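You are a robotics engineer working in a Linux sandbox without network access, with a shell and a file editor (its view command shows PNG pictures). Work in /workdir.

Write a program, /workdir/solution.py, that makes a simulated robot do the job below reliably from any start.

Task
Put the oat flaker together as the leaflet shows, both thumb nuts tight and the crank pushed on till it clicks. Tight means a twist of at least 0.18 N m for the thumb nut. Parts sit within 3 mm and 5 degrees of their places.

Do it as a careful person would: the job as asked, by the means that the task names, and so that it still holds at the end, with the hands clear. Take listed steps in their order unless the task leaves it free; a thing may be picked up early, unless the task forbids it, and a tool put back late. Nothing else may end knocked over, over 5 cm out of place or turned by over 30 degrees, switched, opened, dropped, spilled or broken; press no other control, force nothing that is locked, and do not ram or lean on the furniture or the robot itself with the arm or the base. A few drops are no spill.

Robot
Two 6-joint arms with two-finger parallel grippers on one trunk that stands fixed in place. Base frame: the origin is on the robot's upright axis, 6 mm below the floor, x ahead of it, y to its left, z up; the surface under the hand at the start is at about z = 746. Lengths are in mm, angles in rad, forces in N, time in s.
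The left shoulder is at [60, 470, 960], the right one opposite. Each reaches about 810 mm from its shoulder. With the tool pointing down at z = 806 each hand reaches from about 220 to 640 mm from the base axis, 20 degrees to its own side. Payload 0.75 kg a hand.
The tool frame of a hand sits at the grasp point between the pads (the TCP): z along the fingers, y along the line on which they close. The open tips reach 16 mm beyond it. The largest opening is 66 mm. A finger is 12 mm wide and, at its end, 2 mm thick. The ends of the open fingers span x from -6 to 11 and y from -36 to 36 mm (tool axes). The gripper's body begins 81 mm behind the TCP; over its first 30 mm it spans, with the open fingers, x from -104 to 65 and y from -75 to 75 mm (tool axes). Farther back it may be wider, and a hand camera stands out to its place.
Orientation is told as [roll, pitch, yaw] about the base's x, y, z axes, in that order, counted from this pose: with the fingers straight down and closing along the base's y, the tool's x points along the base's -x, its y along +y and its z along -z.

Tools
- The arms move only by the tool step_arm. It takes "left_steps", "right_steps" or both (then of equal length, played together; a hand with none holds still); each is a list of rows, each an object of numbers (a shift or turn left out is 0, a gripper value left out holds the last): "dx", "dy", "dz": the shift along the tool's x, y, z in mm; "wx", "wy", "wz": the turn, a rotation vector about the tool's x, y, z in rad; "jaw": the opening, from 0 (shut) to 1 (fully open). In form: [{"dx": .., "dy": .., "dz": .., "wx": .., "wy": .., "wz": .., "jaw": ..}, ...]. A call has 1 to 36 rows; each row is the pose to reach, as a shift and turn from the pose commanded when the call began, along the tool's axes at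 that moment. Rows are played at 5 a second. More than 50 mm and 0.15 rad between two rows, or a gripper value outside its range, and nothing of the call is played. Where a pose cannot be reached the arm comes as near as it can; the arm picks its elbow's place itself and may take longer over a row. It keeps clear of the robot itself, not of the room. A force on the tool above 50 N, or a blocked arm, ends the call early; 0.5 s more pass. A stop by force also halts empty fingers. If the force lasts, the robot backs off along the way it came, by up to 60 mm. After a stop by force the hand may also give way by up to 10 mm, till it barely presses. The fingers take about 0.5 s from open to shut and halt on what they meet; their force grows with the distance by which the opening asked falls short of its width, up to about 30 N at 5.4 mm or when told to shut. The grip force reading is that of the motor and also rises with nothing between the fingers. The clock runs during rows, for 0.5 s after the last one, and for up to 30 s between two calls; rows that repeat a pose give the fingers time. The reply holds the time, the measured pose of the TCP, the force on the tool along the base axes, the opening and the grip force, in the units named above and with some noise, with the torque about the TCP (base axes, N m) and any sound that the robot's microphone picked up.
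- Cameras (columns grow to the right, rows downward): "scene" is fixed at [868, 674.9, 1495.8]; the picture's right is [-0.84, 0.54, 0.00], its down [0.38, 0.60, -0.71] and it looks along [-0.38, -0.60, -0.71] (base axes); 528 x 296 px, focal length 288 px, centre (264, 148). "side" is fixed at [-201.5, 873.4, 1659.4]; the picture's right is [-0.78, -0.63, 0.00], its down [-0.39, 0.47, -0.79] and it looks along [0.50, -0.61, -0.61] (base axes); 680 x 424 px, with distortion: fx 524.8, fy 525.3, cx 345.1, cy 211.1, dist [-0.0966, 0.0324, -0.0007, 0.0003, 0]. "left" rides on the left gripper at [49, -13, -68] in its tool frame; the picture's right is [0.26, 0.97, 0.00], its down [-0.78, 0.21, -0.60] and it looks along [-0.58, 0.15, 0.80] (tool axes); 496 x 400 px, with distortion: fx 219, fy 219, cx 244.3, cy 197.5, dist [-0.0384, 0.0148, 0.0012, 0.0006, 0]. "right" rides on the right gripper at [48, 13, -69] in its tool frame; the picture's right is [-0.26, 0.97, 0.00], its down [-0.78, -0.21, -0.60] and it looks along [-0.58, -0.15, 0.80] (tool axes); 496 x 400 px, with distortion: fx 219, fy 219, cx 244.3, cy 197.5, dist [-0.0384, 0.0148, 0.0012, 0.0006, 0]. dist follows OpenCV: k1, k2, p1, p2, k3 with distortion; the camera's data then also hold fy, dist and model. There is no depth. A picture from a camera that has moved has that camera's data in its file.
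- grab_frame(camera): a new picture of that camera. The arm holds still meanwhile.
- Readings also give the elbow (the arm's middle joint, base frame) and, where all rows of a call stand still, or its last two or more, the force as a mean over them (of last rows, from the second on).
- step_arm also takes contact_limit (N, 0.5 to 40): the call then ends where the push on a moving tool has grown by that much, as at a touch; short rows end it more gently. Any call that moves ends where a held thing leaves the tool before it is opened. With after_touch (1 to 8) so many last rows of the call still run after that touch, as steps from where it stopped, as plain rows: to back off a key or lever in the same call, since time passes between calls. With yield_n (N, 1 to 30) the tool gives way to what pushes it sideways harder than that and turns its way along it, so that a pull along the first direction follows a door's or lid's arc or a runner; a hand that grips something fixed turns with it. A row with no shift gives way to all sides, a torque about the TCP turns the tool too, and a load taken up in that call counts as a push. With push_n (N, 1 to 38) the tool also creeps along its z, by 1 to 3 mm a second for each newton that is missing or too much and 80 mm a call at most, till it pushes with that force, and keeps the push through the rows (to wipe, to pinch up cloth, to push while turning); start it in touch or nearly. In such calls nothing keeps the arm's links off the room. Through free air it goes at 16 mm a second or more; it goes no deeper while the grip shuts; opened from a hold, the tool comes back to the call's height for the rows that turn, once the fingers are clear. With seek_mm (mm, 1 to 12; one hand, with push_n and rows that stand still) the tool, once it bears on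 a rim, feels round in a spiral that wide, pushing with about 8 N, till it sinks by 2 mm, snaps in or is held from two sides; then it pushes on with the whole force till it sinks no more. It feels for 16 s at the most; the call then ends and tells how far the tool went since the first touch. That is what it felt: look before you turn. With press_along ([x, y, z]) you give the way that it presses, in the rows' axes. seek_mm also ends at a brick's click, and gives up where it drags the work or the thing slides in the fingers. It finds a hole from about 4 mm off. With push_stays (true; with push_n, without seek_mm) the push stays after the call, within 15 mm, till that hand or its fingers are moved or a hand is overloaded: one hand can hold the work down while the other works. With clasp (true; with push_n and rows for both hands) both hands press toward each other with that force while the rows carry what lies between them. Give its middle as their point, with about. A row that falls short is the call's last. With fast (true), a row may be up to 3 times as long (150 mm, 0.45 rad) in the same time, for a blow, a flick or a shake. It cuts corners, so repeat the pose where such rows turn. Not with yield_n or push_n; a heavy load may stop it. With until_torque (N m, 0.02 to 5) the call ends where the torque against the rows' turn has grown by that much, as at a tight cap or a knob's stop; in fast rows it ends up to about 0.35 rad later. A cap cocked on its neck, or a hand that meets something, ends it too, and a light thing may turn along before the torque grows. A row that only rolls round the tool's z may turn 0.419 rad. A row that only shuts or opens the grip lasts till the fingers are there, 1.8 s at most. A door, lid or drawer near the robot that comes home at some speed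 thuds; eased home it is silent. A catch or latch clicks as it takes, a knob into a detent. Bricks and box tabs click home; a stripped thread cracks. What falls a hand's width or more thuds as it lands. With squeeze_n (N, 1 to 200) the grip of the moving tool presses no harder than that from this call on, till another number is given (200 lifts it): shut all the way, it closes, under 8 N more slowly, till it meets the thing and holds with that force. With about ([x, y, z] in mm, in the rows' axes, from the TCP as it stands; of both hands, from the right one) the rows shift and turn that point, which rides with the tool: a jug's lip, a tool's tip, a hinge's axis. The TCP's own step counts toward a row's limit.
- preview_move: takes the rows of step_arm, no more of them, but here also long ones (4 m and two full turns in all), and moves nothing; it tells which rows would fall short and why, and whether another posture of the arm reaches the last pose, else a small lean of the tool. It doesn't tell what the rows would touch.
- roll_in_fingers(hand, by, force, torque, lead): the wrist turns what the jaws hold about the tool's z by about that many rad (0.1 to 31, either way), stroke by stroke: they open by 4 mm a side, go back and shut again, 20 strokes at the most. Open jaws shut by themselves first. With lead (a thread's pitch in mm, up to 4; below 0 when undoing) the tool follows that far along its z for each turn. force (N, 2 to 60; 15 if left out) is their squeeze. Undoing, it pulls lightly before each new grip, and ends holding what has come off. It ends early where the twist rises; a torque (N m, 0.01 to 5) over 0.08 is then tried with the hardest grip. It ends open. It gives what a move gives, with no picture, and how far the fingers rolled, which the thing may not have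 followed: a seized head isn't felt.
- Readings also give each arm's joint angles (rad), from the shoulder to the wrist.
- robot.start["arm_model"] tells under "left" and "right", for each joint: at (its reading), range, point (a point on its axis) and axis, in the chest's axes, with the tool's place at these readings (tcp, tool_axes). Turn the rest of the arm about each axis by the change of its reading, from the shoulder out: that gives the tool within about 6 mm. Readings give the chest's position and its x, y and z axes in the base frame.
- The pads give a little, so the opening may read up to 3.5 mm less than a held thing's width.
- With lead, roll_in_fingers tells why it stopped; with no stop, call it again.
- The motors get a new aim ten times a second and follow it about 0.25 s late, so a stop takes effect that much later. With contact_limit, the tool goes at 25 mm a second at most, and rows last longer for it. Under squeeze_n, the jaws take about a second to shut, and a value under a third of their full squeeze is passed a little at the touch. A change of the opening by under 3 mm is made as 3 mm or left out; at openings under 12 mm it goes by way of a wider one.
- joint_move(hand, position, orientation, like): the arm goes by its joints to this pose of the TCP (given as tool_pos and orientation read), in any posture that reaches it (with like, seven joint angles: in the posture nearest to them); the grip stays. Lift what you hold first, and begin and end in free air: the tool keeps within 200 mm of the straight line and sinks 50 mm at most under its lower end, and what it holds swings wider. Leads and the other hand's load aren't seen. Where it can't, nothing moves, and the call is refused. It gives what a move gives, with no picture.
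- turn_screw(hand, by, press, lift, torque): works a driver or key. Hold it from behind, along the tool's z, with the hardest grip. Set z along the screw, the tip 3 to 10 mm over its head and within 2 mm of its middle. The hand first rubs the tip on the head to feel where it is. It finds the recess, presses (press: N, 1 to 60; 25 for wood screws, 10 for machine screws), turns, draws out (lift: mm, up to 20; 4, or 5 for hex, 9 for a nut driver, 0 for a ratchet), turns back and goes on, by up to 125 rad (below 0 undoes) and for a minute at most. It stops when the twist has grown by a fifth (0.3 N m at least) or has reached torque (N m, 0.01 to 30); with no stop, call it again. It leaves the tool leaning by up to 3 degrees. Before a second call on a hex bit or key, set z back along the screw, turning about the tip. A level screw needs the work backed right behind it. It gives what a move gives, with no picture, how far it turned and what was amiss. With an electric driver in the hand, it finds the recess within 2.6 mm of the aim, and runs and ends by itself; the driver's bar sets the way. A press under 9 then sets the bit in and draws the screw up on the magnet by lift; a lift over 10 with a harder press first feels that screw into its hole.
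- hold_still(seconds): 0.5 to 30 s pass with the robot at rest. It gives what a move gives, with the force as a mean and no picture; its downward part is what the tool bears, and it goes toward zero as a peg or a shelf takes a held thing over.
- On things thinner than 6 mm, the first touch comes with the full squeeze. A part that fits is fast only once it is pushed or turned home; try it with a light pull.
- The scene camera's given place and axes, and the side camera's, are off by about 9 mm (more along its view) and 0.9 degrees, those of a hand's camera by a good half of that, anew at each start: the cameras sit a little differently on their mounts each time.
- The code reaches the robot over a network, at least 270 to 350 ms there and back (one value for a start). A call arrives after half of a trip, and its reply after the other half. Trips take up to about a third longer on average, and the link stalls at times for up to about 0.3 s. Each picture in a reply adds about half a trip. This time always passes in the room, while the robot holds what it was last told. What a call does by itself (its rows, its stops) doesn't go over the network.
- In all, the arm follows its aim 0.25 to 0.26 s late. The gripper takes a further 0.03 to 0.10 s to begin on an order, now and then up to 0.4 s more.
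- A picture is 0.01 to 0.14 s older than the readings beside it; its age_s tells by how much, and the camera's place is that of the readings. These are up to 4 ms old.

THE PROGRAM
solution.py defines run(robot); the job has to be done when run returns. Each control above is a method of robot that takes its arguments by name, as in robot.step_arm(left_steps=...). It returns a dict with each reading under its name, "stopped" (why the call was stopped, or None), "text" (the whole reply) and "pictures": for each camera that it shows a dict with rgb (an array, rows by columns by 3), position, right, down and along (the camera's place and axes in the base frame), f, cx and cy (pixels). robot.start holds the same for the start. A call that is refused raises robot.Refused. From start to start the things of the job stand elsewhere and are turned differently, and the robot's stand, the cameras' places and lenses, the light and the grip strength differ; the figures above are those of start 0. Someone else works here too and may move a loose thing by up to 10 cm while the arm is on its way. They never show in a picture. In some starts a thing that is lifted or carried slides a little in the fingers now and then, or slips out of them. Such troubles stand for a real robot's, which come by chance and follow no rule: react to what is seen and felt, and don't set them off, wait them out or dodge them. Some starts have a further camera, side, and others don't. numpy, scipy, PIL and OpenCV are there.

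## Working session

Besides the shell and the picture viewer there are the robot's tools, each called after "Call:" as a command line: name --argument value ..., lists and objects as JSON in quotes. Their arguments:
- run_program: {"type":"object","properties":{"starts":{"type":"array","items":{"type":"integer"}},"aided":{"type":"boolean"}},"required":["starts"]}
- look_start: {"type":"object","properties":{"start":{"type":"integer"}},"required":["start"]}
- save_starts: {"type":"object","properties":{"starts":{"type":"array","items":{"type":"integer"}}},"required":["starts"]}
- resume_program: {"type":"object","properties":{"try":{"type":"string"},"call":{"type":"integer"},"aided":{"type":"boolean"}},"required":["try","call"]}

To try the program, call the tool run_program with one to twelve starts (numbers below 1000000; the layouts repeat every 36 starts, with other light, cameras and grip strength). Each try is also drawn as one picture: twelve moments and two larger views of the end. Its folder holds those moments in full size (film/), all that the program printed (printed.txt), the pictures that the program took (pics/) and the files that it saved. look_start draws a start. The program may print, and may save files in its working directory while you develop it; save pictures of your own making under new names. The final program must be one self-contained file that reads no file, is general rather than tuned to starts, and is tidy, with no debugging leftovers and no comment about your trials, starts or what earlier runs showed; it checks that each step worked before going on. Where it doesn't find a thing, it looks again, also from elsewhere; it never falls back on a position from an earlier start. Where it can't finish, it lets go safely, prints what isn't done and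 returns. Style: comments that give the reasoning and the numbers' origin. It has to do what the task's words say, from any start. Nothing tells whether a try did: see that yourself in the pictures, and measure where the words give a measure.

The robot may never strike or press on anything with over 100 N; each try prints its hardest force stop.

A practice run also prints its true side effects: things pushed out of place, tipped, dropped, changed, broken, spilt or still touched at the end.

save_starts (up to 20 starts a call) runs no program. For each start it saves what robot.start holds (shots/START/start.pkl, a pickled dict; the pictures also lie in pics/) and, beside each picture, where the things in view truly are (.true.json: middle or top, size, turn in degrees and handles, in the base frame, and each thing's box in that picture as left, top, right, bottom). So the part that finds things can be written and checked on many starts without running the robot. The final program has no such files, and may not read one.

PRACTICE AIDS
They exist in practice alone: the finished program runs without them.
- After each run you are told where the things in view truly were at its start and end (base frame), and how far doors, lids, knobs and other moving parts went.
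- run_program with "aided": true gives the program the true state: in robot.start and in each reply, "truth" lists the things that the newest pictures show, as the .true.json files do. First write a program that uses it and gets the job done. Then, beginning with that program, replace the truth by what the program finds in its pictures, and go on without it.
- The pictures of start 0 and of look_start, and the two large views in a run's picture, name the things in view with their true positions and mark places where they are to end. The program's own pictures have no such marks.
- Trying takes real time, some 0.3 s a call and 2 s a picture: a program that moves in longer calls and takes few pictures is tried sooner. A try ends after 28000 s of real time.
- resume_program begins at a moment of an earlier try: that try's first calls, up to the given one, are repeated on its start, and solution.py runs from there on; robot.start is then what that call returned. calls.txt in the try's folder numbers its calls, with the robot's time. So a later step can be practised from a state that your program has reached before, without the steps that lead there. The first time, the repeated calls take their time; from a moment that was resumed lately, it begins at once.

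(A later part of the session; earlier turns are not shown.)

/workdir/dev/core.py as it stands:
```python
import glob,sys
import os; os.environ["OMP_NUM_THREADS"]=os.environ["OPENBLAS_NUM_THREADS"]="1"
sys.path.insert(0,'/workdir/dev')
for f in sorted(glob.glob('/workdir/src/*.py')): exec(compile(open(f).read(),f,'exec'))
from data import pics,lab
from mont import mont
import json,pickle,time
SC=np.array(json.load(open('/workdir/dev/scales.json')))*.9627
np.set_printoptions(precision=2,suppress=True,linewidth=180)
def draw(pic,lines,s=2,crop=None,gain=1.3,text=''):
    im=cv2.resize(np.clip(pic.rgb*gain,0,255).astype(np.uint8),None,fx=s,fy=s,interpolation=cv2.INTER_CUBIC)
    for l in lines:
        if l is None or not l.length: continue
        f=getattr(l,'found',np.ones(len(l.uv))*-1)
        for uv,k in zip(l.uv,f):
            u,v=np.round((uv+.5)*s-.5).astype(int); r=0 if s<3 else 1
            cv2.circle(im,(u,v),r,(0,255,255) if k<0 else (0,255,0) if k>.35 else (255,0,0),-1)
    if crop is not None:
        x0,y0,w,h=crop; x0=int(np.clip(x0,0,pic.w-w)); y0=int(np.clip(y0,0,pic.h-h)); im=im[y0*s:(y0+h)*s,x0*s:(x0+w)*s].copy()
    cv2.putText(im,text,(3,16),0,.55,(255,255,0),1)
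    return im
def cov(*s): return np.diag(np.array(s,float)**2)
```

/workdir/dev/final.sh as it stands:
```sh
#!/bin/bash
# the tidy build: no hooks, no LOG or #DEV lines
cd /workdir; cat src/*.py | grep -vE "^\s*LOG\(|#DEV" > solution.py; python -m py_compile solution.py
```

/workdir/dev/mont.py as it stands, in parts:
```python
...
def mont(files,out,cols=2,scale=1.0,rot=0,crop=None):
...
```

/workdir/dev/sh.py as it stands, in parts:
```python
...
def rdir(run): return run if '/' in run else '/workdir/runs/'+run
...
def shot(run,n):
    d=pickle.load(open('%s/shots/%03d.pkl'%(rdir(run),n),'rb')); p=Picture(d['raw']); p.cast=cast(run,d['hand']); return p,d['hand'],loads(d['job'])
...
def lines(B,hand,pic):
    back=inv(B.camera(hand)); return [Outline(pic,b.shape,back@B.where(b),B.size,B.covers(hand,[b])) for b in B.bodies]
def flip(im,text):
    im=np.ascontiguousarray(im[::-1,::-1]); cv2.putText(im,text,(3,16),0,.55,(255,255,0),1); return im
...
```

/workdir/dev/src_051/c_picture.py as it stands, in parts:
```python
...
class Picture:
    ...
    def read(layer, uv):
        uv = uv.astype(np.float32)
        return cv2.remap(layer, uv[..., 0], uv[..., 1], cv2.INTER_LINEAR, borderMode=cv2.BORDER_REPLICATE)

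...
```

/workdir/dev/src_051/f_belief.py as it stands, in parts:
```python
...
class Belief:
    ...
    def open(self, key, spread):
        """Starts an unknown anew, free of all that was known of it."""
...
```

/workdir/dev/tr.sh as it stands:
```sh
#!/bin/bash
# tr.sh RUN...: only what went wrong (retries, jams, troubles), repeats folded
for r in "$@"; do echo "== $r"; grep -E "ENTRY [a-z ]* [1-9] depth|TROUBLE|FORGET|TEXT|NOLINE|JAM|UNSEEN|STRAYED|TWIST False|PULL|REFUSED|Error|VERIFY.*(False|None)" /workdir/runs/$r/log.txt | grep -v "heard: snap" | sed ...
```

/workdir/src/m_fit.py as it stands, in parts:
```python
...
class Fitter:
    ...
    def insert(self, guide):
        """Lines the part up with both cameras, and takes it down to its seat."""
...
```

Call:
run_program --starts '[1018,1019,1022,89,90,91,92,93,94,95,96,97]' --aided true

```text
start 1018: the program ran to its end; ended at 1876 s after 685 calls; force stops 0; side effects: none; picture: runs/052_start1018/film.png
truly, at the start (base frame, mm): flaker side middle [480.0, 353.0, 792.0], turned -77.0 degrees; bearing block middle [517.0, 237.0, 748.0], turned -77.0 degrees; bearing clamp middle [417.0, 214.0, 746.0], turned -77.0 degrees; flaker side middle [493.0, 298.0, 792.0], turned -77.0 degrees; bearing block middle [535.0, 192.0, 748.0], turned -60.0 degrees; bearing clamp middle [431.0, 155.0, 746.0], turned -77.0 degrees; flake cup middle [328.0, 304.0, 763.0], turned -56.0 degrees; top plate middle [324.0, 173.0, 745.0], turned -77.0 degrees; flaker brush middle [388.0, 257.0, 793.0], turned -77.0 degrees; short roller middle [397.0, -229.0, 759.0], turned -164.0 degrees; long roller middle [468.0, -221.0, 759.0], turned -164.0 degrees; hopper middle [579.0, -154.0, 779.0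], turned -74.0 degrees; hopper lid middle [641.0, -292.0, 756.0], turned 61.0 degrees; thumb nut middle [233.0, 207.0, 742.0], turned 146.0 degrees; thumb nut middle [229.0, 313.0, 744.0], turned -23.0 degrees; crank middle [460.0, -347.0, 749.0], turned 16.0 degrees
truly, at the end (base frame, mm): flaker side middle [498.0, -42.0, 804.0], turned -76.0 degrees; bearing block middle [498.0, -43.0, 839.0], turned 104.0 degrees; bearing clamp middle [497.0, -42.0, 856.0], turned 104.0 degrees; flaker side middle [472.0, 59.0, 804.0], turned -76.0 degrees; bearing block middle [473.0, 59.0, 839.0], turned -76.0 degrees; bearing clamp middle [472.0, 59.0, 856.0], turned 104.0 degrees; flake cup middle [486.0, 8.0, 775.0], turned -85.0 degrees; top plate middle [485.0, 9.0, 870.0], turned 104.0 degrees; flaker brush middle [419.0, 73.0, 810.0], turned 12.0 degrees; short roller middle [501.0, 13.0, 843.0], turned 14.0 degrees; long roller middle [472.0, -8.0, 843.0], turned -166.0 degrees; hopper middle [485.0, 9.0, 903.0], turned -64.0 degrees; hopper lid middle [484.0, 8.0, 954.0], turned 124.0 degrees; thumb nut middle [473.0, 59.0, 885.0], turned -53.0 degrees; thumb nut middle [498.0, -42.0, 885.0], turned 125.0 degrees; crank middle [495.0, -94.0, 810.0], turned 16.0 degrees
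The oat flaker is together

start 1019: the program ran to its end; ended at 2137 s after 784 calls; force stops 0; side effects: none; picture: runs/052_start1019/film.png
truly, at the start (base frame, mm): flaker side middle [487.0, 441.0, 808.0], turned -81.0 degrees; bearing block middle [516.0, 321.0, 763.0], turned -81.0 degrees; bearing clamp middle [441.0, 311.0, 762.0], turned -157.0 degrees; flaker side middle [496.0, 385.0, 808.0], turned -81.0 degrees; bearing block middle [321.0, 159.0, 759.0], turned 114.0 degrees; bearing clamp middle [394.0, 233.0, 762.0], turned 46.0 degrees; flake cup middle [379.0, 414.0, 779.0], turned -81.0 degrees; top plate middle [316.0, 269.0, 761.0], turned -81.0 degrees; flaker brush middle [387.0, 350.0, 809.0], turned -81.0 degrees; short roller middle [394.0, -251.0, 775.0], turned -173.0 degrees; long roller middle [466.0, -253.0, 775.0], turned -173.0 degrees; hopper middle [588.0, -202.0, 795.0], turned -83.0 degrees; hopper lid middle [573.0, -353.0, 772.0], turned -179.0 degrees; thumb nut middle [221.0, 408.0, 758.0], turned 177.0 degrees; thumb nut middle [265.0, 470.0, 758.0], turned -84.0 degrees; crank middle [439.0, -379.0, 764.0], turned 7.0 degrees
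truly, at the end (base frame, mm): flaker side middle [490.0, -19.0, 821.0], turned 99.0 degrees; bearing block middle [490.0, -19.0, 856.0], turned -81.0 degrees; bearing clamp middle [490.0, -18.0, 873.0], turned 100.0 degrees; flaker side middle [474.0, 86.0, 821.0], turned 99.0 degrees; bearing block middle [473.0, 86.0, 856.0], turned 99.0 degrees; bearing clamp middle [473.0, 86.0, 873.0], turned -81.0 degrees; flake cup middle [483.0, 34.0, 791.0], turned -12.0 degrees; top plate middle [482.0, 34.0, 887.0], turned 99.0 degrees; flaker brush middle [421.0, 104.0, 827.0], turned 5.0 degrees; short roller middle [498.0, 37.0, 860.0], turned 9.0 degrees; long roller middle [467.0, 18.0, 860.0], turned -171.0 degrees; hopper middle [482.0, 34.0, 921.0], turned -60.0 degrees; hopper lid middle [482.0, 34.0, 973.0], turned -47.0 degrees; thumb nut middle [490.0, -19.0, 902.0], turned -103.0 degrees; thumb nut middle [474.0, 86.0, 902.0], turned 79.0 degrees; crank middle [484.0, -70.0, 826.0], turned 9.0 degrees
The oat flaker is together

start 1022: the program ran to its end; ended at 1812 s after 674 calls; force stops 0; side effects: none; picture: runs/052_start1022/film.png
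truly, at the start (base frame, mm): flaker side middle [447.0, 263.0, 789.0], turned -92.0 degrees; bearing block middle [449.0, 136.0, 745.0], turned 156.0 degrees; bearing clamp middle [383.0, 136.0, 743.0], turned 133.0 degrees; flaker side middle [445.0, 207.0, 789.0], turned -92.0 degrees; bearing block middle [450.0, 82.0, 745.0], turned -92.0 degrees; bearing clamp middle [348.0, 86.0, 743.0], turned -92.0 degrees; flake cup middle [338.0, 257.0, 759.0], turned -92.0 degrees; top plate middle [250.0, 131.0, 742.0], turned -92.0 degrees; flaker brush middle [333.0, 195.0, 789.0], turned -92.0 degrees; short roller middle [271.0, -390.0, 756.0], turned 180.0 degrees; long roller middle [340.0, -402.0, 756.0], turned 180.0 degrees; hopper middle [465.0, -369.0, 775.0], turned -90.0 degrees; hopper lid middle [461.0, -514.0, 753.0], turned -136.0 degrees; thumb nut middle [316.0, 345.0, 739.0], turned -138.0 degrees; thumb nut middle [569.0, 267.0, 739.0], turned -72.0 degrees; crank middle [298.0, -520.0, 746.0], turned 0.0 degrees
truly, at the end (base frame, mm): flaker side middle [398.0, -66.0, 801.0], turned -93.0 degrees; bearing block middle [398.0, -65.0, 835.0], turned -93.0 degrees; bearing clamp middle [398.0, -66.0, 852.0], turned -93.0 degrees; flaker side middle [392.0, -170.0, 801.0], turned 87.0 degrees; bearing block middle [392.0, -170.0, 835.0], turned 87.0 degrees; bearing clamp middle [392.0, -170.0, 852.0], turned -95.0 degrees; flake cup middle [396.0, -118.0, 772.0], turned -20.0 degrees; top plate middle [395.0, -117.0, 866.0], turned -93.0 degrees; flaker brush middle [352.0, -38.0, 807.0], turned 42.0 degrees; short roller middle [411.0, -117.0, 839.0], turned -4.0 degrees; long roller middle [379.0, -129.0, 839.0], turned 177.0 degrees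; hopper middle [394.0, -117.0, 899.0], turned -122.0 degrees; hopper lid middle [394.0, -118.0, 949.0], turned 57.0 degrees; thumb nut middle [393.0, -169.0, 880.0], turned -151.0 degrees; thumb nut middle [398.0, -66.0, 880.0], turned 123.0 degrees; crank middle [376.0, -217.0, 806.0], turned -3.0 degrees
Setback with the plate: things are not where they were
The oat flaker is together

start 89: the program ran to its end; ended at 1797 s after 676 calls; force stops 0; side effects: none; picture: runs/052_start89/film.png
truly, at the start (base frame, mm): flaker side middle [487.0, 455.0, 796.0], turned -80.0 degrees; bearing block middle [281.0, 162.0, 743.0], turned -85.0 degrees; bearing clamp middle [422.0, 290.0, 746.0], turned 93.0 degrees; flaker side middle [497.0, 396.0, 796.0], turned -80.0 degrees; bearing block middle [540.0, 321.0, 748.0], turned -126.0 degrees; bearing clamp middle [486.0, 250.0, 746.0], turned -74.0 degrees; flake cup middle [348.0, 413.0, 764.0], turned 105.0 degrees; top plate middle [310.0, 273.0, 745.0], turned -80.0 degrees; flaker brush middle [383.0, 358.0, 796.0], turned -80.0 degrees; short roller middle [376.0, -265.0, 760.0], turned -165.0 degrees; long roller middle [452.0, -257.0, 760.0], turned -165.0 degrees; hopper middle [538.0, -208.0, 781.0], turned 87.0 degrees; hopper lid middle [593.0, -342.0, 757.0], turned -158.0 degrees; thumb nut middle [231.0, 347.0, 745.0], turned -59.0 degrees; thumb nut middle [436.0, 502.0, 745.0], turned 170.0 degrees; crank middle [441.0, -392.0, 749.0], turned 15.0 degrees
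truly, at the end (base frame, mm): flaker side middle [472.0, 99.0, 808.0], turned 99.0 degrees; bearing block middle [489.0, -11.0, 846.0], turned 99.0 degrees; bearing clamp middle [489.0, -10.0, 863.0], turned -80.0 degrees; flaker side middle [489.0, -11.0, 808.0], turned -81.0 degrees; bearing block middle [472.0, 99.0, 846.0], turned -81.0 degrees; bearing clamp middle [472.0, 99.0, 864.0], turned 97.0 degrees; flake cup middle [482.0, 44.0, 777.0], turned -170.0 degrees; top plate middle [481.0, 45.0, 878.0], turned 99.0 degrees; flaker brush middle [417.0, 119.0, 815.0], turned 20.0 degrees; short roller middle [498.0, 46.0, 850.0], turned 9.0 degrees; long roller middle [465.0, 28.0, 850.0], turned -171.0 degrees; hopper middle [481.0, 44.0, 914.0], turned 67.0 degrees; hopper lid middle [481.0, 44.0, 968.0], turned -46.0 degrees; thumb nut middle [472.0, 99.0, 894.0], turned 84.0 degrees; thumb nut middle [490.0, -11.0, 894.0], turned -8.0 degrees; crank middle [479.0, -65.0, 814.0], turned -174.0 degrees
The oat flaker is together

start 90: the program ran to its end; ended at 2038 s after 759 calls; force stops 0; side effects: none; picture: runs/052_start90/film.png
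truly, at the start (base frame, mm): flaker side middle [570.0, 389.0, 810.0], turned -90.0 degrees; bearing block middle [580.0, 259.0, 763.0], turned -90.0 degrees; bearing clamp middle [470.0, 260.0, 761.0], turned -90.0 degrees; flaker side middle [570.0, 329.0, 810.0], turned -90.0 degrees; bearing block middle [571.0, 202.0, 763.0], turned -67.0 degrees; bearing clamp middle [439.0, 209.0, 761.0], turned -59.0 degrees; flake cup middle [453.0, 380.0, 779.0], turned -90.0 degrees; top plate middle [363.0, 240.0, 760.0], turned -90.0 degrees; flaker brush middle [450.0, 312.0, 811.0], turned -90.0 degrees; short roller middle [330.0, -306.0, 775.0], turned -178.0 degrees; long roller middle [405.0, -315.0, 775.0], turned -178.0 degrees; hopper middle [518.0, -238.0, 796.0], turned 67.0 degrees; hopper lid middle [508.0, -384.0, 772.0], turned -116.0 degrees; thumb nut middle [294.0, 219.0, 757.0], turned 136.0 degrees; thumb nut middle [342.0, 417.0, 763.0], turned 99.0 degrees; crank middle [364.0, -445.0, 764.0], turned 2.0 degrees
truly, at the end (base frame, mm): flaker side middle [493.0, -72.0, 823.0], turned 90.0 degrees; bearing block middle [493.0, -72.0, 861.0], turned -90.0 degrees; bearing clamp middle [493.0, -71.0, 879.0], turned 89.0 degrees; flaker side middle [494.0, 40.0, 823.0], turned -90.0 degrees; bearing block middle [494.0, 40.0, 861.0], turned -90.0 degrees; bearing clamp middle [494.0, 40.0, 879.0], turned -90.0 degrees; flake cup middle [494.0, -15.0, 792.0], turned -31.0 degrees; top plate middle [494.0, -15.0, 894.0], turned 90.0 degrees; flaker brush middle [442.0, 69.0, 830.0], turned 104.0 degrees; short roller middle [511.0, -16.0, 865.0], turned 0.0 degrees; long roller middle [476.0, -28.0, 865.0], turned -180.0 degrees; hopper middle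 [494.0, -15.0, 929.0], turned 128.0 degrees; hopper lid middle [494.0, -15.0, 984.0], turned 138.0 degrees; thumb nut middle [494.0, 40.0, 910.0], turned -63.0 degrees; thumb nut middle [493.0, -72.0, 910.0], turned -147.0 degrees; crank middle [479.0, -123.0, 830.0], turned 0.0 degrees
Setback with the left clamp: things are not where they were
The oat flaker is together

start 91: the program ran to its end; ended at 2231 s after 836 calls; force stops 0; side effects: none; picture: runs/052_start91/film.png
truly, at the start (base frame, mm): flaker side middle [466.0, 393.0, 796.0], turned -75.0 degrees; bearing block middle [572.0, 327.0, 745.0], turned -174.0 degrees; bearing clamp middle [404.0, 246.0, 748.0], turned -75.0 degrees; flaker side middle [481.0, 336.0, 796.0], turned -75.0 degrees; bearing block middle [532.0, 244.0, 750.0], turned 58.0 degrees; bearing clamp middle [416.0, 196.0, 748.0], turned 86.0 degrees; flake cup middle [358.0, 354.0, 765.0], turned -75.0 degrees; top plate middle [308.0, 201.0, 747.0], turned -75.0 degrees; flaker brush middle [372.0, 290.0, 796.0], turned -75.0 degrees; short roller middle [425.0, -324.0, 761.0], turned -166.0 degrees; long roller middle [499.0, -318.0, 761.0], turned -166.0 degrees; hopper middle [617.0, -252.0, 782.0], turned -76.0 degrees; hopper lid middle [631.0, -406.0, 759.0], turned -33.0 degrees; thumb nut middle [244.0, 199.0, 746.0], turned -3.0 degrees; thumb nut middle [219.0, 259.0, 744.0], turned -73.0 degrees; crank middle [486.0, -449.0, 751.0], turned 14.0 degrees
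truly, at the end (base frame, mm): flaker side middle [483.0, 37.0, 809.0], turned 105.0 degrees; bearing block middle [511.0, -69.0, 845.0], turned 106.0 degrees; bearing clamp middle [483.0, 37.0, 863.0], turned 104.0 degrees; flaker side middle [511.0, -69.0, 809.0], turned -75.0 degrees; bearing block middle [483.0, 36.0, 845.0], turned 105.0 degrees; bearing clamp middle [511.0, -69.0, 863.0], turned -77.0 degrees; flake cup middle [498.0, -17.0, 778.0], turned -16.0 degrees; top plate middle [496.0, -16.0, 877.0], turned 104.0 degrees; flaker brush middle [428.0, 51.0, 815.0], turned 150.0 degrees; short roller middle [514.0, -12.0, 849.0], turned 15.0 degrees; long roller middle [483.0, -31.0, 849.0], turned -165.0 degrees; hopper middle [496.0, -15.0, 912.0], turned -53.0 degrees; hopper lid middle [496.0, -15.0, 965.0], turned 72.0 degrees; thumb nut middle [483.0, 37.0, 893.0], turned -46.0 degrees; crank middle [508.0, -120.0, 814.0], turned 16.0 degrees; flaker frame tray middle [401.0, 275.0, 750.0], turned -75.0 degrees
Setback with the right block: things are not where they were
The oat flaker is together

start 92: the program ran to its end; ended at 1852 s after 724 calls; force stops 0; side effects: none; picture: runs/052_start92/film.png
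truly, at the start (base frame, mm): flaker side middle [459.0, 475.0, 798.0], turned -77.0 degrees; bearing block middle [407.0, 527.0, 747.0], turned -89.0 degrees; bearing clamp middle [393.0, 329.0, 749.0], turned -77.0 degrees; flaker side middle [472.0, 418.0, 798.0], turned -77.0 degrees; bearing block middle [497.0, 366.0, 751.0], turned -108.0 degrees; bearing clamp middle [391.0, 267.0, 749.0], turned -91.0 degrees; flake cup middle [332.0, 450.0, 767.0], turned 11.0 degrees; top plate middle [296.0, 286.0, 749.0], turned -77.0 degrees; flaker brush middle [362.0, 374.0, 798.0], turned -77.0 degrees; short roller middle [383.0, -225.0, 763.0], turned -169.0 degrees; long roller middle [457.0, -223.0, 763.0], turned -169.0 degrees; hopper middle [542.0, -152.0, 784.0], turned 160.0 degrees; hopper lid middle [583.0, -301.0, 760.0], turned -31.0 degrees; thumb nut middle [201.0, 477.0, 746.0], turned 89.0 degrees; thumb nut middle [393.0, 203.0, 746.0], turned 160.0 degrees; crank middle [438.0, -354.0, 752.0], turned 11.0 degrees
truly, at the end (base frame, mm): flaker side middle [467.0, 118.0, 810.0], turned 103.0 degrees; bearing block middle [467.0, 118.0, 847.0], turned -77.0 degrees; bearing clamp middle [491.0, 12.0, 865.0], turned 103.0 degrees; flaker side middle [491.0, 12.0, 810.0], turned 103.0 degrees; bearing block middle [491.0, 12.0, 847.0], turned -77.0 degrees; bearing clamp middle [467.0, 118.0, 865.0], turned -77.0 degrees; flake cup middle [480.0, 65.0, 780.0], turned 113.0 degrees; top plate middle [478.0, 65.0, 879.0], turned 103.0 degrees; flaker brush middle [412.0, 134.0, 817.0], turned 103.0 degrees; short roller middle [496.0, 71.0, 851.0], turned 13.0 degrees; long roller middle [465.0, 50.0, 851.0], turned -167.0 degrees; hopper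 middle [478.0, 65.0, 914.0], turned 98.0 degrees; hopper lid middle [479.0, 65.0, 968.0], turned 93.0 degrees; thumb nut middle [491.0, 12.0, 895.0], turned -7.0 degrees; thumb nut middle [467.0, 118.0, 895.0], turned -20.0 degrees; crank middle [486.0, -40.0, 816.0], turned 15.0 degrees
The oat flaker is together

start 93: the program ran to its end; ended at 2379 s after 888 calls; force stops 0; side effects: none; picture: runs/052_start93/film.png
truly, at the start (base frame, mm): flaker side middle [584.0, 383.0, 792.0], turned -87.0 degrees; bearing block middle [587.0, 270.0, 747.0], turned 83.0 degrees; bearing clamp middle [496.0, 258.0, 746.0], turned -87.0 degrees; flaker side middle [586.0, 327.0, 792.0], turned -87.0 degrees; bearing block middle [616.0, 186.0, 747.0], turned -68.0 degrees; bearing clamp middle [487.0, 350.0, 746.0], turned -108.0 degrees; flake cup middle [392.0, 390.0, 766.0], turned 39.0 degrees; top plate middle [398.0, 235.0, 745.0], turned -87.0 degrees; flaker brush middle [475.0, 306.0, 792.0], turned -87.0 degrees; short roller middle [460.0, -316.0, 759.0], turned -168.0 degrees; long roller middle [530.0, -313.0, 759.0], turned -168.0 degrees; hopper middle [624.0, -284.0, 778.0], turned 16.0 degrees; hopper lid middle [654.0, -405.0, 756.0], turned -60.0 degrees; thumb nut middle [503.0, 471.0, 742.0], turned -178.0 degrees; thumb nut middle [628.0, 474.0, 742.0], turned -11.0 degrees; crank middle [514.0, -438.0, 748.0], turned 12.0 degrees
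truly, at the end (base frame, mm): flaker side middle [551.0, 67.0, 804.0], turned -86.0 degrees; bearing block middle [559.0, -36.0, 839.0], turned -86.0 degrees; bearing clamp middle [559.0, -37.0, 855.0], turned -86.0 degrees; flaker side middle [560.0, -36.0, 804.0], turned -86.0 degrees; bearing block middle [551.0, 68.0, 839.0], turned -86.0 degrees; bearing clamp middle [551.0, 67.0, 855.0], turned 95.0 degrees; flake cup middle [557.0, 16.0, 775.0], turned 144.0 degrees; top plate middle [556.0, 16.0, 869.0], turned 95.0 degrees; flaker brush middle [501.0, 90.0, 810.0], turned 100.0 degrees; short roller middle [572.0, 19.0, 843.0], turned 4.0 degrees; long roller middle [540.0, 4.0, 843.0], turned -176.0 degrees; hopper middle [556.0, 17.0, 902.0], turned -28.0 degrees; hopper lid middle [557.0, 16.0, 953.0], turned 34.0 degrees; thumb nut middle [551.0, 68.0, 884.0], turned -93.0 degrees; thumb nut middle [560.0, -36.0, 884.0], turned -123.0 degrees; crank middle [550.0, -84.0, 809.0], turned 4.0 degrees
Setback with the crank: the crank has left the fingers
The oat flaker is together

start 94: the program ran to its end; ended at 2372 s after 909 calls; force stops 0; side effects: none; picture: runs/052_start94/film.png
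truly, at the start (base frame, mm): flaker side middle [614.0, 194.0, 799.0], turned -103.0 degrees; bearing block middle [593.0, 67.0, 752.0], turned -103.0 degrees; bearing clamp middle [488.0, 93.0, 750.0], turned -103.0 degrees; flaker side middle [600.0, 137.0, 799.0], turned -103.0 degrees; bearing block middle [578.0, 5.0, 752.0], turned -103.0 degrees; bearing clamp middle [473.0, 30.0, 750.0], turned -103.0 degrees; flake cup middle [504.0, 228.0, 768.0], turned -108.0 degrees; top plate middle [381.0, 98.0, 749.0], turned -103.0 degrees; flaker brush middle [481.0, 147.0, 799.0], turned -103.0 degrees; short roller middle [240.0, -407.0, 764.0], turned 164.0 degrees; long roller middle [308.0, -438.0, 764.0], turned 164.0 degrees; hopper middle [406.0, -422.0, 785.0], turned -5.0 degrees; hopper lid middle [413.0, -572.0, 761.0], turned -106.0 degrees; thumb nut middle [706.0, 234.0, 746.0], turned -120.0 degrees; thumb nut middle [328.0, 199.0, 746.0], turned 112.0 degrees; crank middle [231.0, -548.0, 753.0], turned -16.0 degrees
truly, at the end (base frame, mm): flaker side middle [459.0, -127.0, 812.0], turned -104.0 degrees; bearing block middle [459.0, -126.0, 849.0], turned -104.0 degrees; bearing clamp middle [432.0, -234.0, 866.0], turned -104.0 degrees; flaker side middle [432.0, -234.0, 812.0], turned -104.0 degrees; bearing block middle [433.0, -234.0, 849.0], turned 76.0 degrees; bearing clamp middle [459.0, -127.0, 866.0], turned -104.0 degrees; flake cup middle [447.0, -180.0, 781.0], turned -84.0 degrees; top plate middle [445.0, -181.0, 881.0], turned -104.0 degrees; flaker brush middle [416.0, -88.0, 818.0], turned 139.0 degrees; short roller middle [462.0, -187.0, 853.0], turned 166.0 degrees; long roller middle [426.0, -189.0, 853.0], turned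 166.0 degrees; hopper middle [445.0, -181.0, 916.0], turned -35.0 degrees; hopper lid middle [445.0, -180.0, 971.0], turned 150.0 degrees; thumb nut middle [433.0, -234.0, 897.0], turned -107.0 degrees; thumb nut middle [459.0, -127.0, 897.0], turned -168.0 degrees; crank middle [404.0, -280.0, 818.0], turned -9.0 degrees
The oat flaker is together

start 95: the program ran to its end; ended at 2200 s after 848 calls; force stops 0; side effects: none; picture: runs/052_start95/film.png
truly, at the start (base frame, mm): flaker side middle [513.0, 344.0, 790.0], turned -86.0 degrees; bearing block middle [405.0, 326.0, 746.0], turned -150.0 degrees; bearing clamp middle [367.0, 397.0, 739.0], turned 89.0 degrees; flaker side middle [517.0, 288.0, 790.0], turned -86.0 degrees; bearing block middle [545.0, 167.0, 746.0], turned -139.0 degrees; bearing clamp middle [444.0, 184.0, 744.0], turned 71.0 degrees; flake cup middle [309.0, 290.0, 761.0], turned -171.0 degrees; top plate middle [328.0, 190.0, 743.0], turned -86.0 degrees; flaker brush middle [405.0, 263.0, 791.0], turned -86.0 degrees; short roller middle [351.0, -337.0, 757.0], turned -177.0 degrees; long roller middle [422.0, -344.0, 757.0], turned -177.0 degrees; hopper middle [547.0, -302.0, 777.0], turned -87.0 degrees; hopper lid middle [530.0, -444.0, 754.0], turned -149.0 degrees; thumb nut middle [258.0, 77.0, 740.0], turned 135.0 degrees; thumb nut middle [372.0, 87.0, 740.0], turned -70.0 degrees; crank middle [388.0, -467.0, 747.0], turned 3.0 degrees
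truly, at the end (base frame, mm): flaker side middle [467.0, -6.0, 803.0], turned -86.0 degrees; bearing block middle [468.0, -6.0, 838.0], turned -86.0 degrees; bearing clamp middle [468.0, -6.0, 855.0], turned -87.0 degrees; flaker side middle [475.0, -111.0, 803.0], turned 94.0 degrees; bearing block middle [475.0, -111.0, 838.0], turned -85.0 degrees; bearing clamp middle [474.0, -112.0, 855.0], turned -86.0 degrees; flake cup middle [471.0, -58.0, 773.0], turned -85.0 degrees; top plate middle [471.0, -59.0, 869.0], turned 94.0 degrees; flaker brush middle [417.0, 17.0, 809.0], turned 38.0 degrees; short roller middle [488.0, -59.0, 842.0], turned 4.0 degrees; long roller middle [456.0, -72.0, 842.0], turned -176.0 degrees; hopper middle [470.0, -59.0, 902.0], turned -36.0 degrees; hopper lid middle [471.0, -59.0, 954.0], turned 31.0 degrees; thumb nut middle [468.0, -6.0, 884.0], turned 53.0 degrees; thumb nut middle [475.0, -111.0, 884.0], turned -107.0 degrees; crank middle [466.0, -161.0, 808.0], turned 4.0 degrees
Setback with the right clamp: things are not where they were
The oat flaker is together

start 96: the program ran to its end; ended at 2280 s after 900 calls; force stops 0; side effects: none; picture: runs/052_start96/film.png
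truly, at the start (base frame, mm): flaker side middle [543.0, 251.0, 793.0], turned -93.0 degrees; bearing block middle [629.0, 263.0, 741.0], turned -173.0 degrees; bearing clamp middle [415.0, 128.0, 744.0], turned 51.0 degrees; flaker side middle [540.0, 192.0, 793.0], turned -93.0 degrees; bearing block middle [543.0, 57.0, 746.0], turned -93.0 degrees; bearing clamp middle [551.0, 118.0, 744.0], turned 73.0 degrees; flake cup middle [426.0, 247.0, 762.0], turned -93.0 degrees; top plate middle [329.0, 113.0, 743.0], turned -93.0 degrees; flaker brush middle [419.0, 180.0, 793.0], turned -93.0 degrees; short roller middle [273.0, -434.0, 757.0], turned 174.0 degrees; long roller middle [346.0, -453.0, 757.0], turned 174.0 degrees; hopper middle [483.0, -429.0, 778.0], turned -96.0 degrees; hopper lid middle [474.0, -566.0, 755.0], turned -96.0 degrees; thumb nut middle [271.0, 248.0, 740.0], turned -144.0 degrees; thumb nut middle [397.0, 318.0, 740.0], turned -17.0 degrees; crank middle [290.0, -575.0, 747.0], turned -6.0 degrees
truly, at the end (base frame, mm): flaker side middle [450.0, -94.0, 806.0], turned -93.0 degrees; bearing block middle [444.0, -204.0, 843.0], turned 87.0 degrees; bearing clamp middle [444.0, -205.0, 861.0], turned 86.0 degrees; flaker side middle [444.0, -205.0, 806.0], turned -93.0 degrees; bearing block middle [450.0, -94.0, 843.0], turned -93.0 degrees; bearing clamp middle [450.0, -94.0, 861.0], turned -94.0 degrees; flake cup middle [448.0, -148.0, 775.0], turned 99.0 degrees; top plate middle [447.0, -150.0, 876.0], turned -93.0 degrees; flaker brush middle [400.0, -62.0, 812.0], turned 111.0 degrees; short roller middle [465.0, -150.0, 847.0], turned 177.0 degrees; long roller middle [429.0, -162.0, 847.0], turned 177.0 degrees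; hopper middle [447.0, -149.0, 911.0], turned -77.0 degrees; hopper lid middle [447.0, -149.0, 966.0], turned 36.0 degrees; thumb nut middle [444.0, -204.0, 892.0], turned -157.0 degrees; thumb nut middle [450.0, -93.0, 892.0], turned 91.0 degrees; crank middle [428.0, -257.0, 812.0], turned -3.0 degrees
The oat flaker is together

start 97: the program ran to its end; ended at 2181 s after 845 calls; force stops 0; side effects: none; picture: runs/052_start97/film.png
truly, at the start (base frame, mm): flaker side middle [619.0, 305.0, 810.0], turned -89.0 degrees; bearing block middle [632.0, 178.0, 764.0], turned -89.0 degrees; bearing clamp middle [396.0, 278.0, 762.0], turned -30.0 degrees; flaker side middle [621.0, 247.0, 810.0], turned -89.0 degrees; bearing block middle [634.0, 115.0, 764.0], turned -89.0 degrees; bearing clamp middle [519.0, 118.0, 762.0], turned 86.0 degrees; flake cup middle [505.0, 292.0, 779.0], turned -89.0 degrees; top plate middle [421.0, 153.0, 761.0], turned -89.0 degrees; flaker brush middle [504.0, 226.0, 811.0], turned -89.0 degrees; short roller middle [402.0, -320.0, 775.0], turned -177.0 degrees; long roller middle [476.0, -327.0, 775.0], turned -177.0 degrees; hopper middle [605.0, -284.0, 796.0], turned -87.0 degrees; hopper lid middle [617.0, -418.0, 772.0], turned -87.0 degrees; thumb nut middle [350.0, 114.0, 758.0], turned 119.0 degrees; thumb nut middle [569.0, 358.0, 760.0], turned 169.0 degrees; crank middle [439.0, -455.0, 765.0], turned 3.0 degrees
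truly, at the end (base frame, mm): flaker side middle [553.0, -46.0, 823.0], turned 91.0 degrees; bearing block middle [553.0, -47.0, 859.0], turned -89.0 degrees; bearing clamp middle [556.0, -155.0, 877.0], turned 91.0 degrees; flaker side middle [556.0, -156.0, 823.0], turned 92.0 degrees; bearing clamp middle [553.0, -47.0, 877.0], turned -89.0 degrees; flake cup middle [556.0, -100.0, 792.0], turned 151.0 degrees; top plate middle [554.0, -101.0, 891.0], turned -89.0 degrees; flaker brush middle [501.0, -20.0, 829.0], turned -13.0 degrees; short roller middle [572.0, -100.0, 864.0], turned 1.0 degrees; long roller middle [538.0, -114.0, 864.0], turned -179.0 degrees; hopper middle [553.0, -101.0, 926.0], turned -127.0 degrees; hopper lid middle [554.0, -101.0, 980.0], turned -145.0 degrees; thumb nut middle [553.0, -46.0, 907.0], turned 101.0 degrees; thumb nut middle [556.0, -155.0, 907.0], turned 62.0 degrees; crank middle [544.0, -206.0, 829.0], turned 2.0 degrees; flaker roller tray middle [520.0, -357.0, 765.0], turned -87.0 degrees
Setback with the right block: things are not where they were
The oat flaker is together
```

```bash
cd /workdir; W=330 dev/tr.sh $(ls runs | grep ^052); grep -h "TWIST" runs/052_*/log.txt | awk '{printf "%s/%s/%s ", $4,$5,$7}'; echo; for r in 91 97; do grep -h "VERIFY.*\(nut\|block\)" runs/052_start$r/log.txt | cut -c13-90; done; grep "TRUTH thumb" runs/052_start91/log.txt | tail -2 | cut -c1-110; cat > dev/t57.py <<'E'
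import sys; sys.path.insert(0,'/workdir/dev')
from sh import *
import re
ims=[]
for s in (1019,1018,1022,89,93,95,96,94):
    run='052_start%d'%s
    L=open(rdir(run)+'/log.txt').read()
    for m in list(re.finditer('TAKE nut',L))[:1]:
        n=int(re.search(r'PIC (\d+)',L[m.end():])[1]); pic,hand,job=shot(run,n)
        ims.append(cv2.resize(flip(draw(pic,lines(job.belief,hand,pic),1),'%s %d'%(s,n))[100:],None,fx=.8,fy=.8))
mont(ims,'/workdir/dev/m.png',4)
E
python dev/t57.py
```

```text
== 052_start1018
589 UNSEEN hopper [None]; 
== 052_start1019
291 VERIFY left clamp None; 317 JAM right clamp 7.57 3.00; 358 UNSEEN nut [None]; 
== 052_start1022
323 FORGET plate; 323 !things are not where they were; 345 JAM plate 9.03 0.00; 568 UNSEEN hopper [None]; 
== 052_start89
166 JAM left block 43.03 36.45; 
== 052_start90
280 FORGET nut; 280 !things are not where they were; 310 VERIFY left clamp None; 310 VERIFY left clamp None; 
== 052_start91
193 FORGET block; 193 !things are not where they were; 360 ENTRY right clamp 1 1.9 of 10.0 aside 4.2; 368 ENTRY right clamp 2 9.5 of 10.0 aside 1.8; 
== 052_start92
213 JAM right block 22.19 18.07; 
== 052_start93
89 JAM left side 121.12 104.80; 145 JAM right side 87.72 83.58; 149 JAM right side 65.35 60.60; 157 JAM right side 40.84 36.51; 800 stopped in row 5 (right hand): the held thing left the tool; 800 !the crank has left the fingers; 802 FORGET crank; 
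== 052_start94
823 UNSEEN crank [None]; 864 ENTRY crank 1 9.9 of 10.0 aside 2.0; 868 stopped in row 5 (left hand): the arm was blocked (hand on something outside); 901 JAM brush 5.65 0.00; 
== 052_start95
307 FORGET clamp; 307 !things are not where they were; 347 JAM right clamp 22.55 17.12; 353 JAM right clamp 9.25 3.00; 836 JAM brush 6.98 0.00; 
== 052_start96
783 UNSEEN hopper [None]; 844 UNSEEN crank [None]; 856 UNSEEN crank [None]; 
== 052_start97
247 FORGET block; 247 !things are not where they were; 374 VERIFY left clamp None; 
True/6.22/7.50 True/6.11/22.50 True/8.22/7.50 True/8.22/30.00 True/5.78/0.00 True/5.67/0.00 True/6.56/0.00 True/5.31/37.50 True/7.22/30.00 True/7.22/15.00 True/8.36/30.00 True/7.03/15.00 True/6.89/0.00 True/7.00/30.00 True/7.56/37.50 True/7.92/37.50 True/8.25/0.00 True/8.22/0.00 True/8.36/30.00 True/8.33/0.00 True/7.69/0.00 True/7.58/0.00 True/8.22/30.00 True/5.33/15.00 
VERIFY left block True up 0.4 aside 1.1 angle 0.7
VERIFY right block True up -0.7 aside 0.3 angle 3.2
VERIFY left nut True up -3.3 aside 0.7 angle 4.0
VERIFY left nut True up -0.0 aside 1.6 angle 3.0
VERIFY right nut True up -0.5 aside 0.8 angle 2.4
VERIFY right nut True up -1.1 aside 0.5 angle 1.9
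VERIFY left block True up -0.0 aside 0.4 angle 2.0
VERIFY right block True up 3.3 aside 1.7 angle 1.7
VERIFY right block True up 0.4 aside 1.8 angle 2.0
VERIFY left nut True up -1.5 aside 0.3 angle 2.7
VERIFY left nut True up -1.4 aside 0.5 angle 2.8
VERIFY right nut True up -2.9 aside 0.4 angle 3.2
VERIFY right nut True up -2.4 aside 1.0 angle 2.6
 726 1984.5   TRUTH thumb nut [510.0, -68.0, 893.0] yaw 23.00 tilt 0 [884.0, 901.0]
 726 1984.5   TRUTH thumb nut [483.0, 37.0, 893.0] yaw -46.00 tilt 0 [884.0, 901.0]
```

View /workdir/dev/m.png

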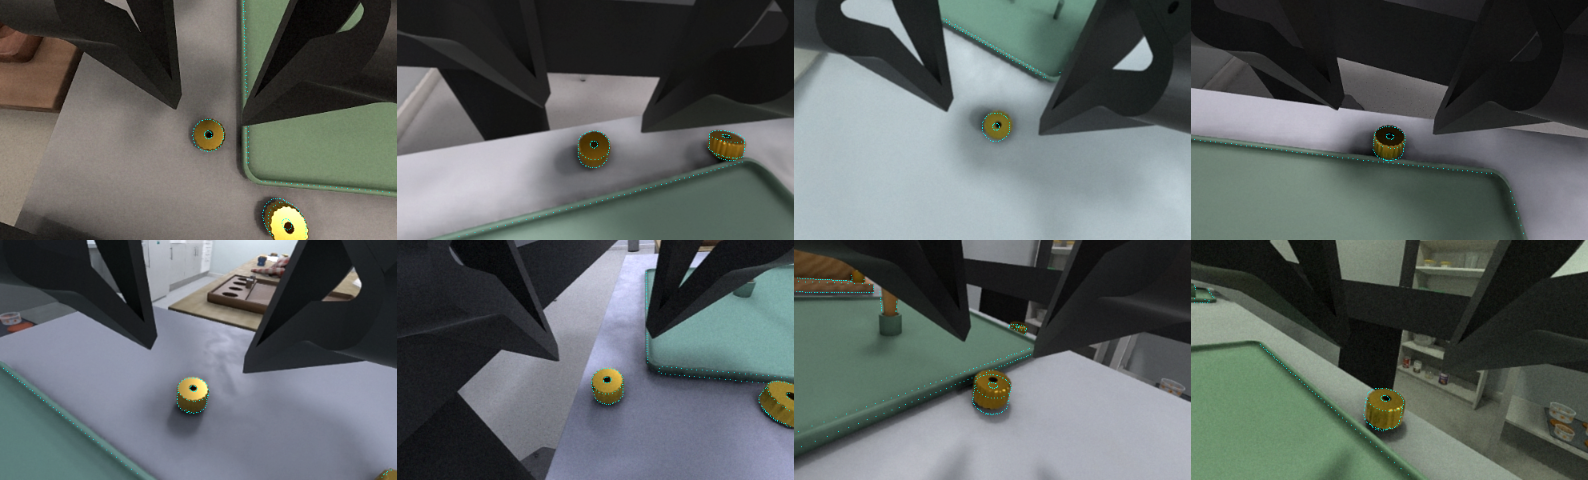

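```bash
cd /workdir && head -30 dev/nuttot.py | cut -c1-220; python dev/nuttot.py $(ls runs | grep ^052) 2>&1 | cut -c1-200 | head -30
```

```text
import re,sys,glob
import numpy as np
rows=[]
for d in sys.argv[1:]:
    txt=open('/workdir/runs/%s/log.txt'%d).read(); L=txt.split('\n'); side=None; k=re.findall(r' size (\S+)',txt)
    prev=None; tot=0; turns=0; pt=0; F=False; zs=[]; tw=[]
    for i,l in enumerate(L):
        m=re.search(r'CHECKPOINT attempt (\w+) nut',l)
        if m: side=m[1]
        m=re.search(r'STROKE turns (\S+) twist (\S+) friction \S+ (\d+)',l)
        if m:
            turns=float(m[1])
            if m[3]=='200':
                tw.append(float(m[2]))
                if not F: F=True; light=tot
        if ' PIC ' in l and side:
            ts=[re.search(r'TRUTH thumb nut \[(\S+), (\S+), (\S+)\] yaw (\S+) tilt \S+ \[(\S+), (\S+)\]',x) for x in L[i+1:i+3]]
            ts=[[float(v) for v in t.groups()] for t in ts if t]; ts=[t for t in ts if t[2]>860]
            if ts:
                t=sorted(ts,key=lambda t:t[1])[-1 if side=='left' else 0]; z=(t[2]+t[4]+t[5])/3
                if turns==0: z0=z
                elif prev is not None:
                    cmd=(turns-pt)*360; dd=(prev-t[3]+25)%360-25
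                    dd+=360*np.floor((cmd*1.03+25-dd)/360); tot+=dd; zs.append(int(dd-cmd))
                prev=t[3]; pt=turns
        if 'TWIST' in l:
            print(d,side[0],'k',k[-1],'light %d total %d'%(light,tot),'dz %.1f'%(z0-z),'peak',max(tw),[x for x in zs if abs(x)>15]); prev=None; tot=turns=pt=0; F=False; zs=[]; tw=[]
052_start1018 l k 0.93 light 2126 total 2150 dz 5.3 peak 0.59 [-80]
052_start1018 r k 0.93 light 2127 total 2152 dz 5.3 peak 0.56 [-26, -39]
052_start1019 l k 0.94 light 2155 total 2173 dz 6.0 peak 0.41 [-50, -198, -195, -200, -118]
052_start1019 r k 0.94 light 2142 total 2159 dz 6.0 peak 0.44 [-46, -199, -197, -200, -157]
052_start1022 l k 0.92 light 1851 total 1870 dz 5.0 peak 0.39 [-19, -166]
052_start1022 r k 0.92 light 1851 total 1870 dz 5.0 peak 0.41 [-141]
052_start89 l k 0.99 light 1788 total 1805 dz 5.0 peak 0.61 [-50, -199, -196, -79]
052_start89 r k 0.99 light 1791 total 1817 dz 5.0 peak 0.62 [-71]
052_start90 l k 0.99 light 2470 total 2494 dz 7.0 peak 0.63 [-68, -36]
052_start90 r k 0.99 light 2467 total 2492 dz 7.0 peak 0.69 [-113]
052_start91 l k 0.97 light 2251 total 2266 dz 6.0 peak 0.31 [-132, -196, -201, -117]
052_start91 r k 0.97 light 2249 total 2266 dz 6.0 peak 0.34 [-80, -121]
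052_start92 l k 0.98 light 2388 total 2408 dz 6.0 peak 0.83 [-57]
052_start92 r k 0.98 light 2391 total 2419 dz 6.0 peak 0.74 [-96]
052_start93 l k 0.92 light 2615 total 2649 dz 6.7 peak 0.76 [18, -105]
052_start93 r k 0.92 light 2615 total 2653 dz 6.7 peak 0.56 [-59, -119]
052_start94 l k 0.98 light 2176 total 2193 dz 6.0 peak 0.34 [-21, -44, -200, -197, -201, -78]
052_start94 r k 0.98 light 2178 total 2193 dz 6.0 peak 0.4 [-53, -200, -196, -201, -78]
052_start95 l k 0.94 light 2510 total 2532 dz 6.7 peak 0.32 [-17, -20, -152, -196]
052_start95 r k 0.94 light 2494 total 2513 dz 6.7 peak 0.34 [-50, -18, -28, -49, -196, -79]
052_start96 l k 0.99 light 2484 total 2501 dz 6.7 peak 0.34 [-48, -19, -66, -38]
052_start96 r k 0.99 light 2484 total 2500 dz 6.7 peak 0.35 [-32, -107]
052_start97 l k 0.97 light 1803 total 1821 dz 5.0 peak 0.64 [-80, -198, -196, -199, -196, -201, -78]
052_start97 r k 0.97 light 1794 total 1813 dz 5.0 peak 0.52 [-72]
```

```bash
cd /workdir && dev/final.sh && python dev/lint.py && wc -l solution.py && grep -cE "LOG|DEV|truth|pickle" solution.py; rm -rf dev/src_053; cp -r src dev/src_053; cp solution.py dev/final_053.py; sed -n 1,24p solution.py
```

```text
blank runs []
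sections [(24, 3), (106, 3), (259, 3), (489, 3), (564, 3), (753, 3), (934, 3), (1128, 3), (1260, 3), (1575, 3), (1955, 3), (2177, 3), (2250, 3), (2551, 3), (2671, 3), (2784, 3)]
2919 solution.py
0
"""Puts the oat flaker together, in the leaflet's order.  Lengths are in mm, angles in rad.

The parts' outlines are matched to the hand cameras' pictures, which also tells how far the arms'
readings are off.  Each part is then taken, measured in the fingers, felt into its guide, let go
and looked at in its seat.  What slips, jams or has been moved is sought and tried again.
"""
import collections
import contextlib
import itertools
import math

import cv2
import numpy as np
from scipy.spatial import ConvexHull
from scipy.spatial.transform import Rotation

cv2.setNumThreads(1)
X, Y, Z = np.eye(3)
DEG = math.pi / 180
HANDS = ("left", "right")
OTHER = {"left": "right", "right": "left"}
SIDE = {"left": 1, "right": -1}
```

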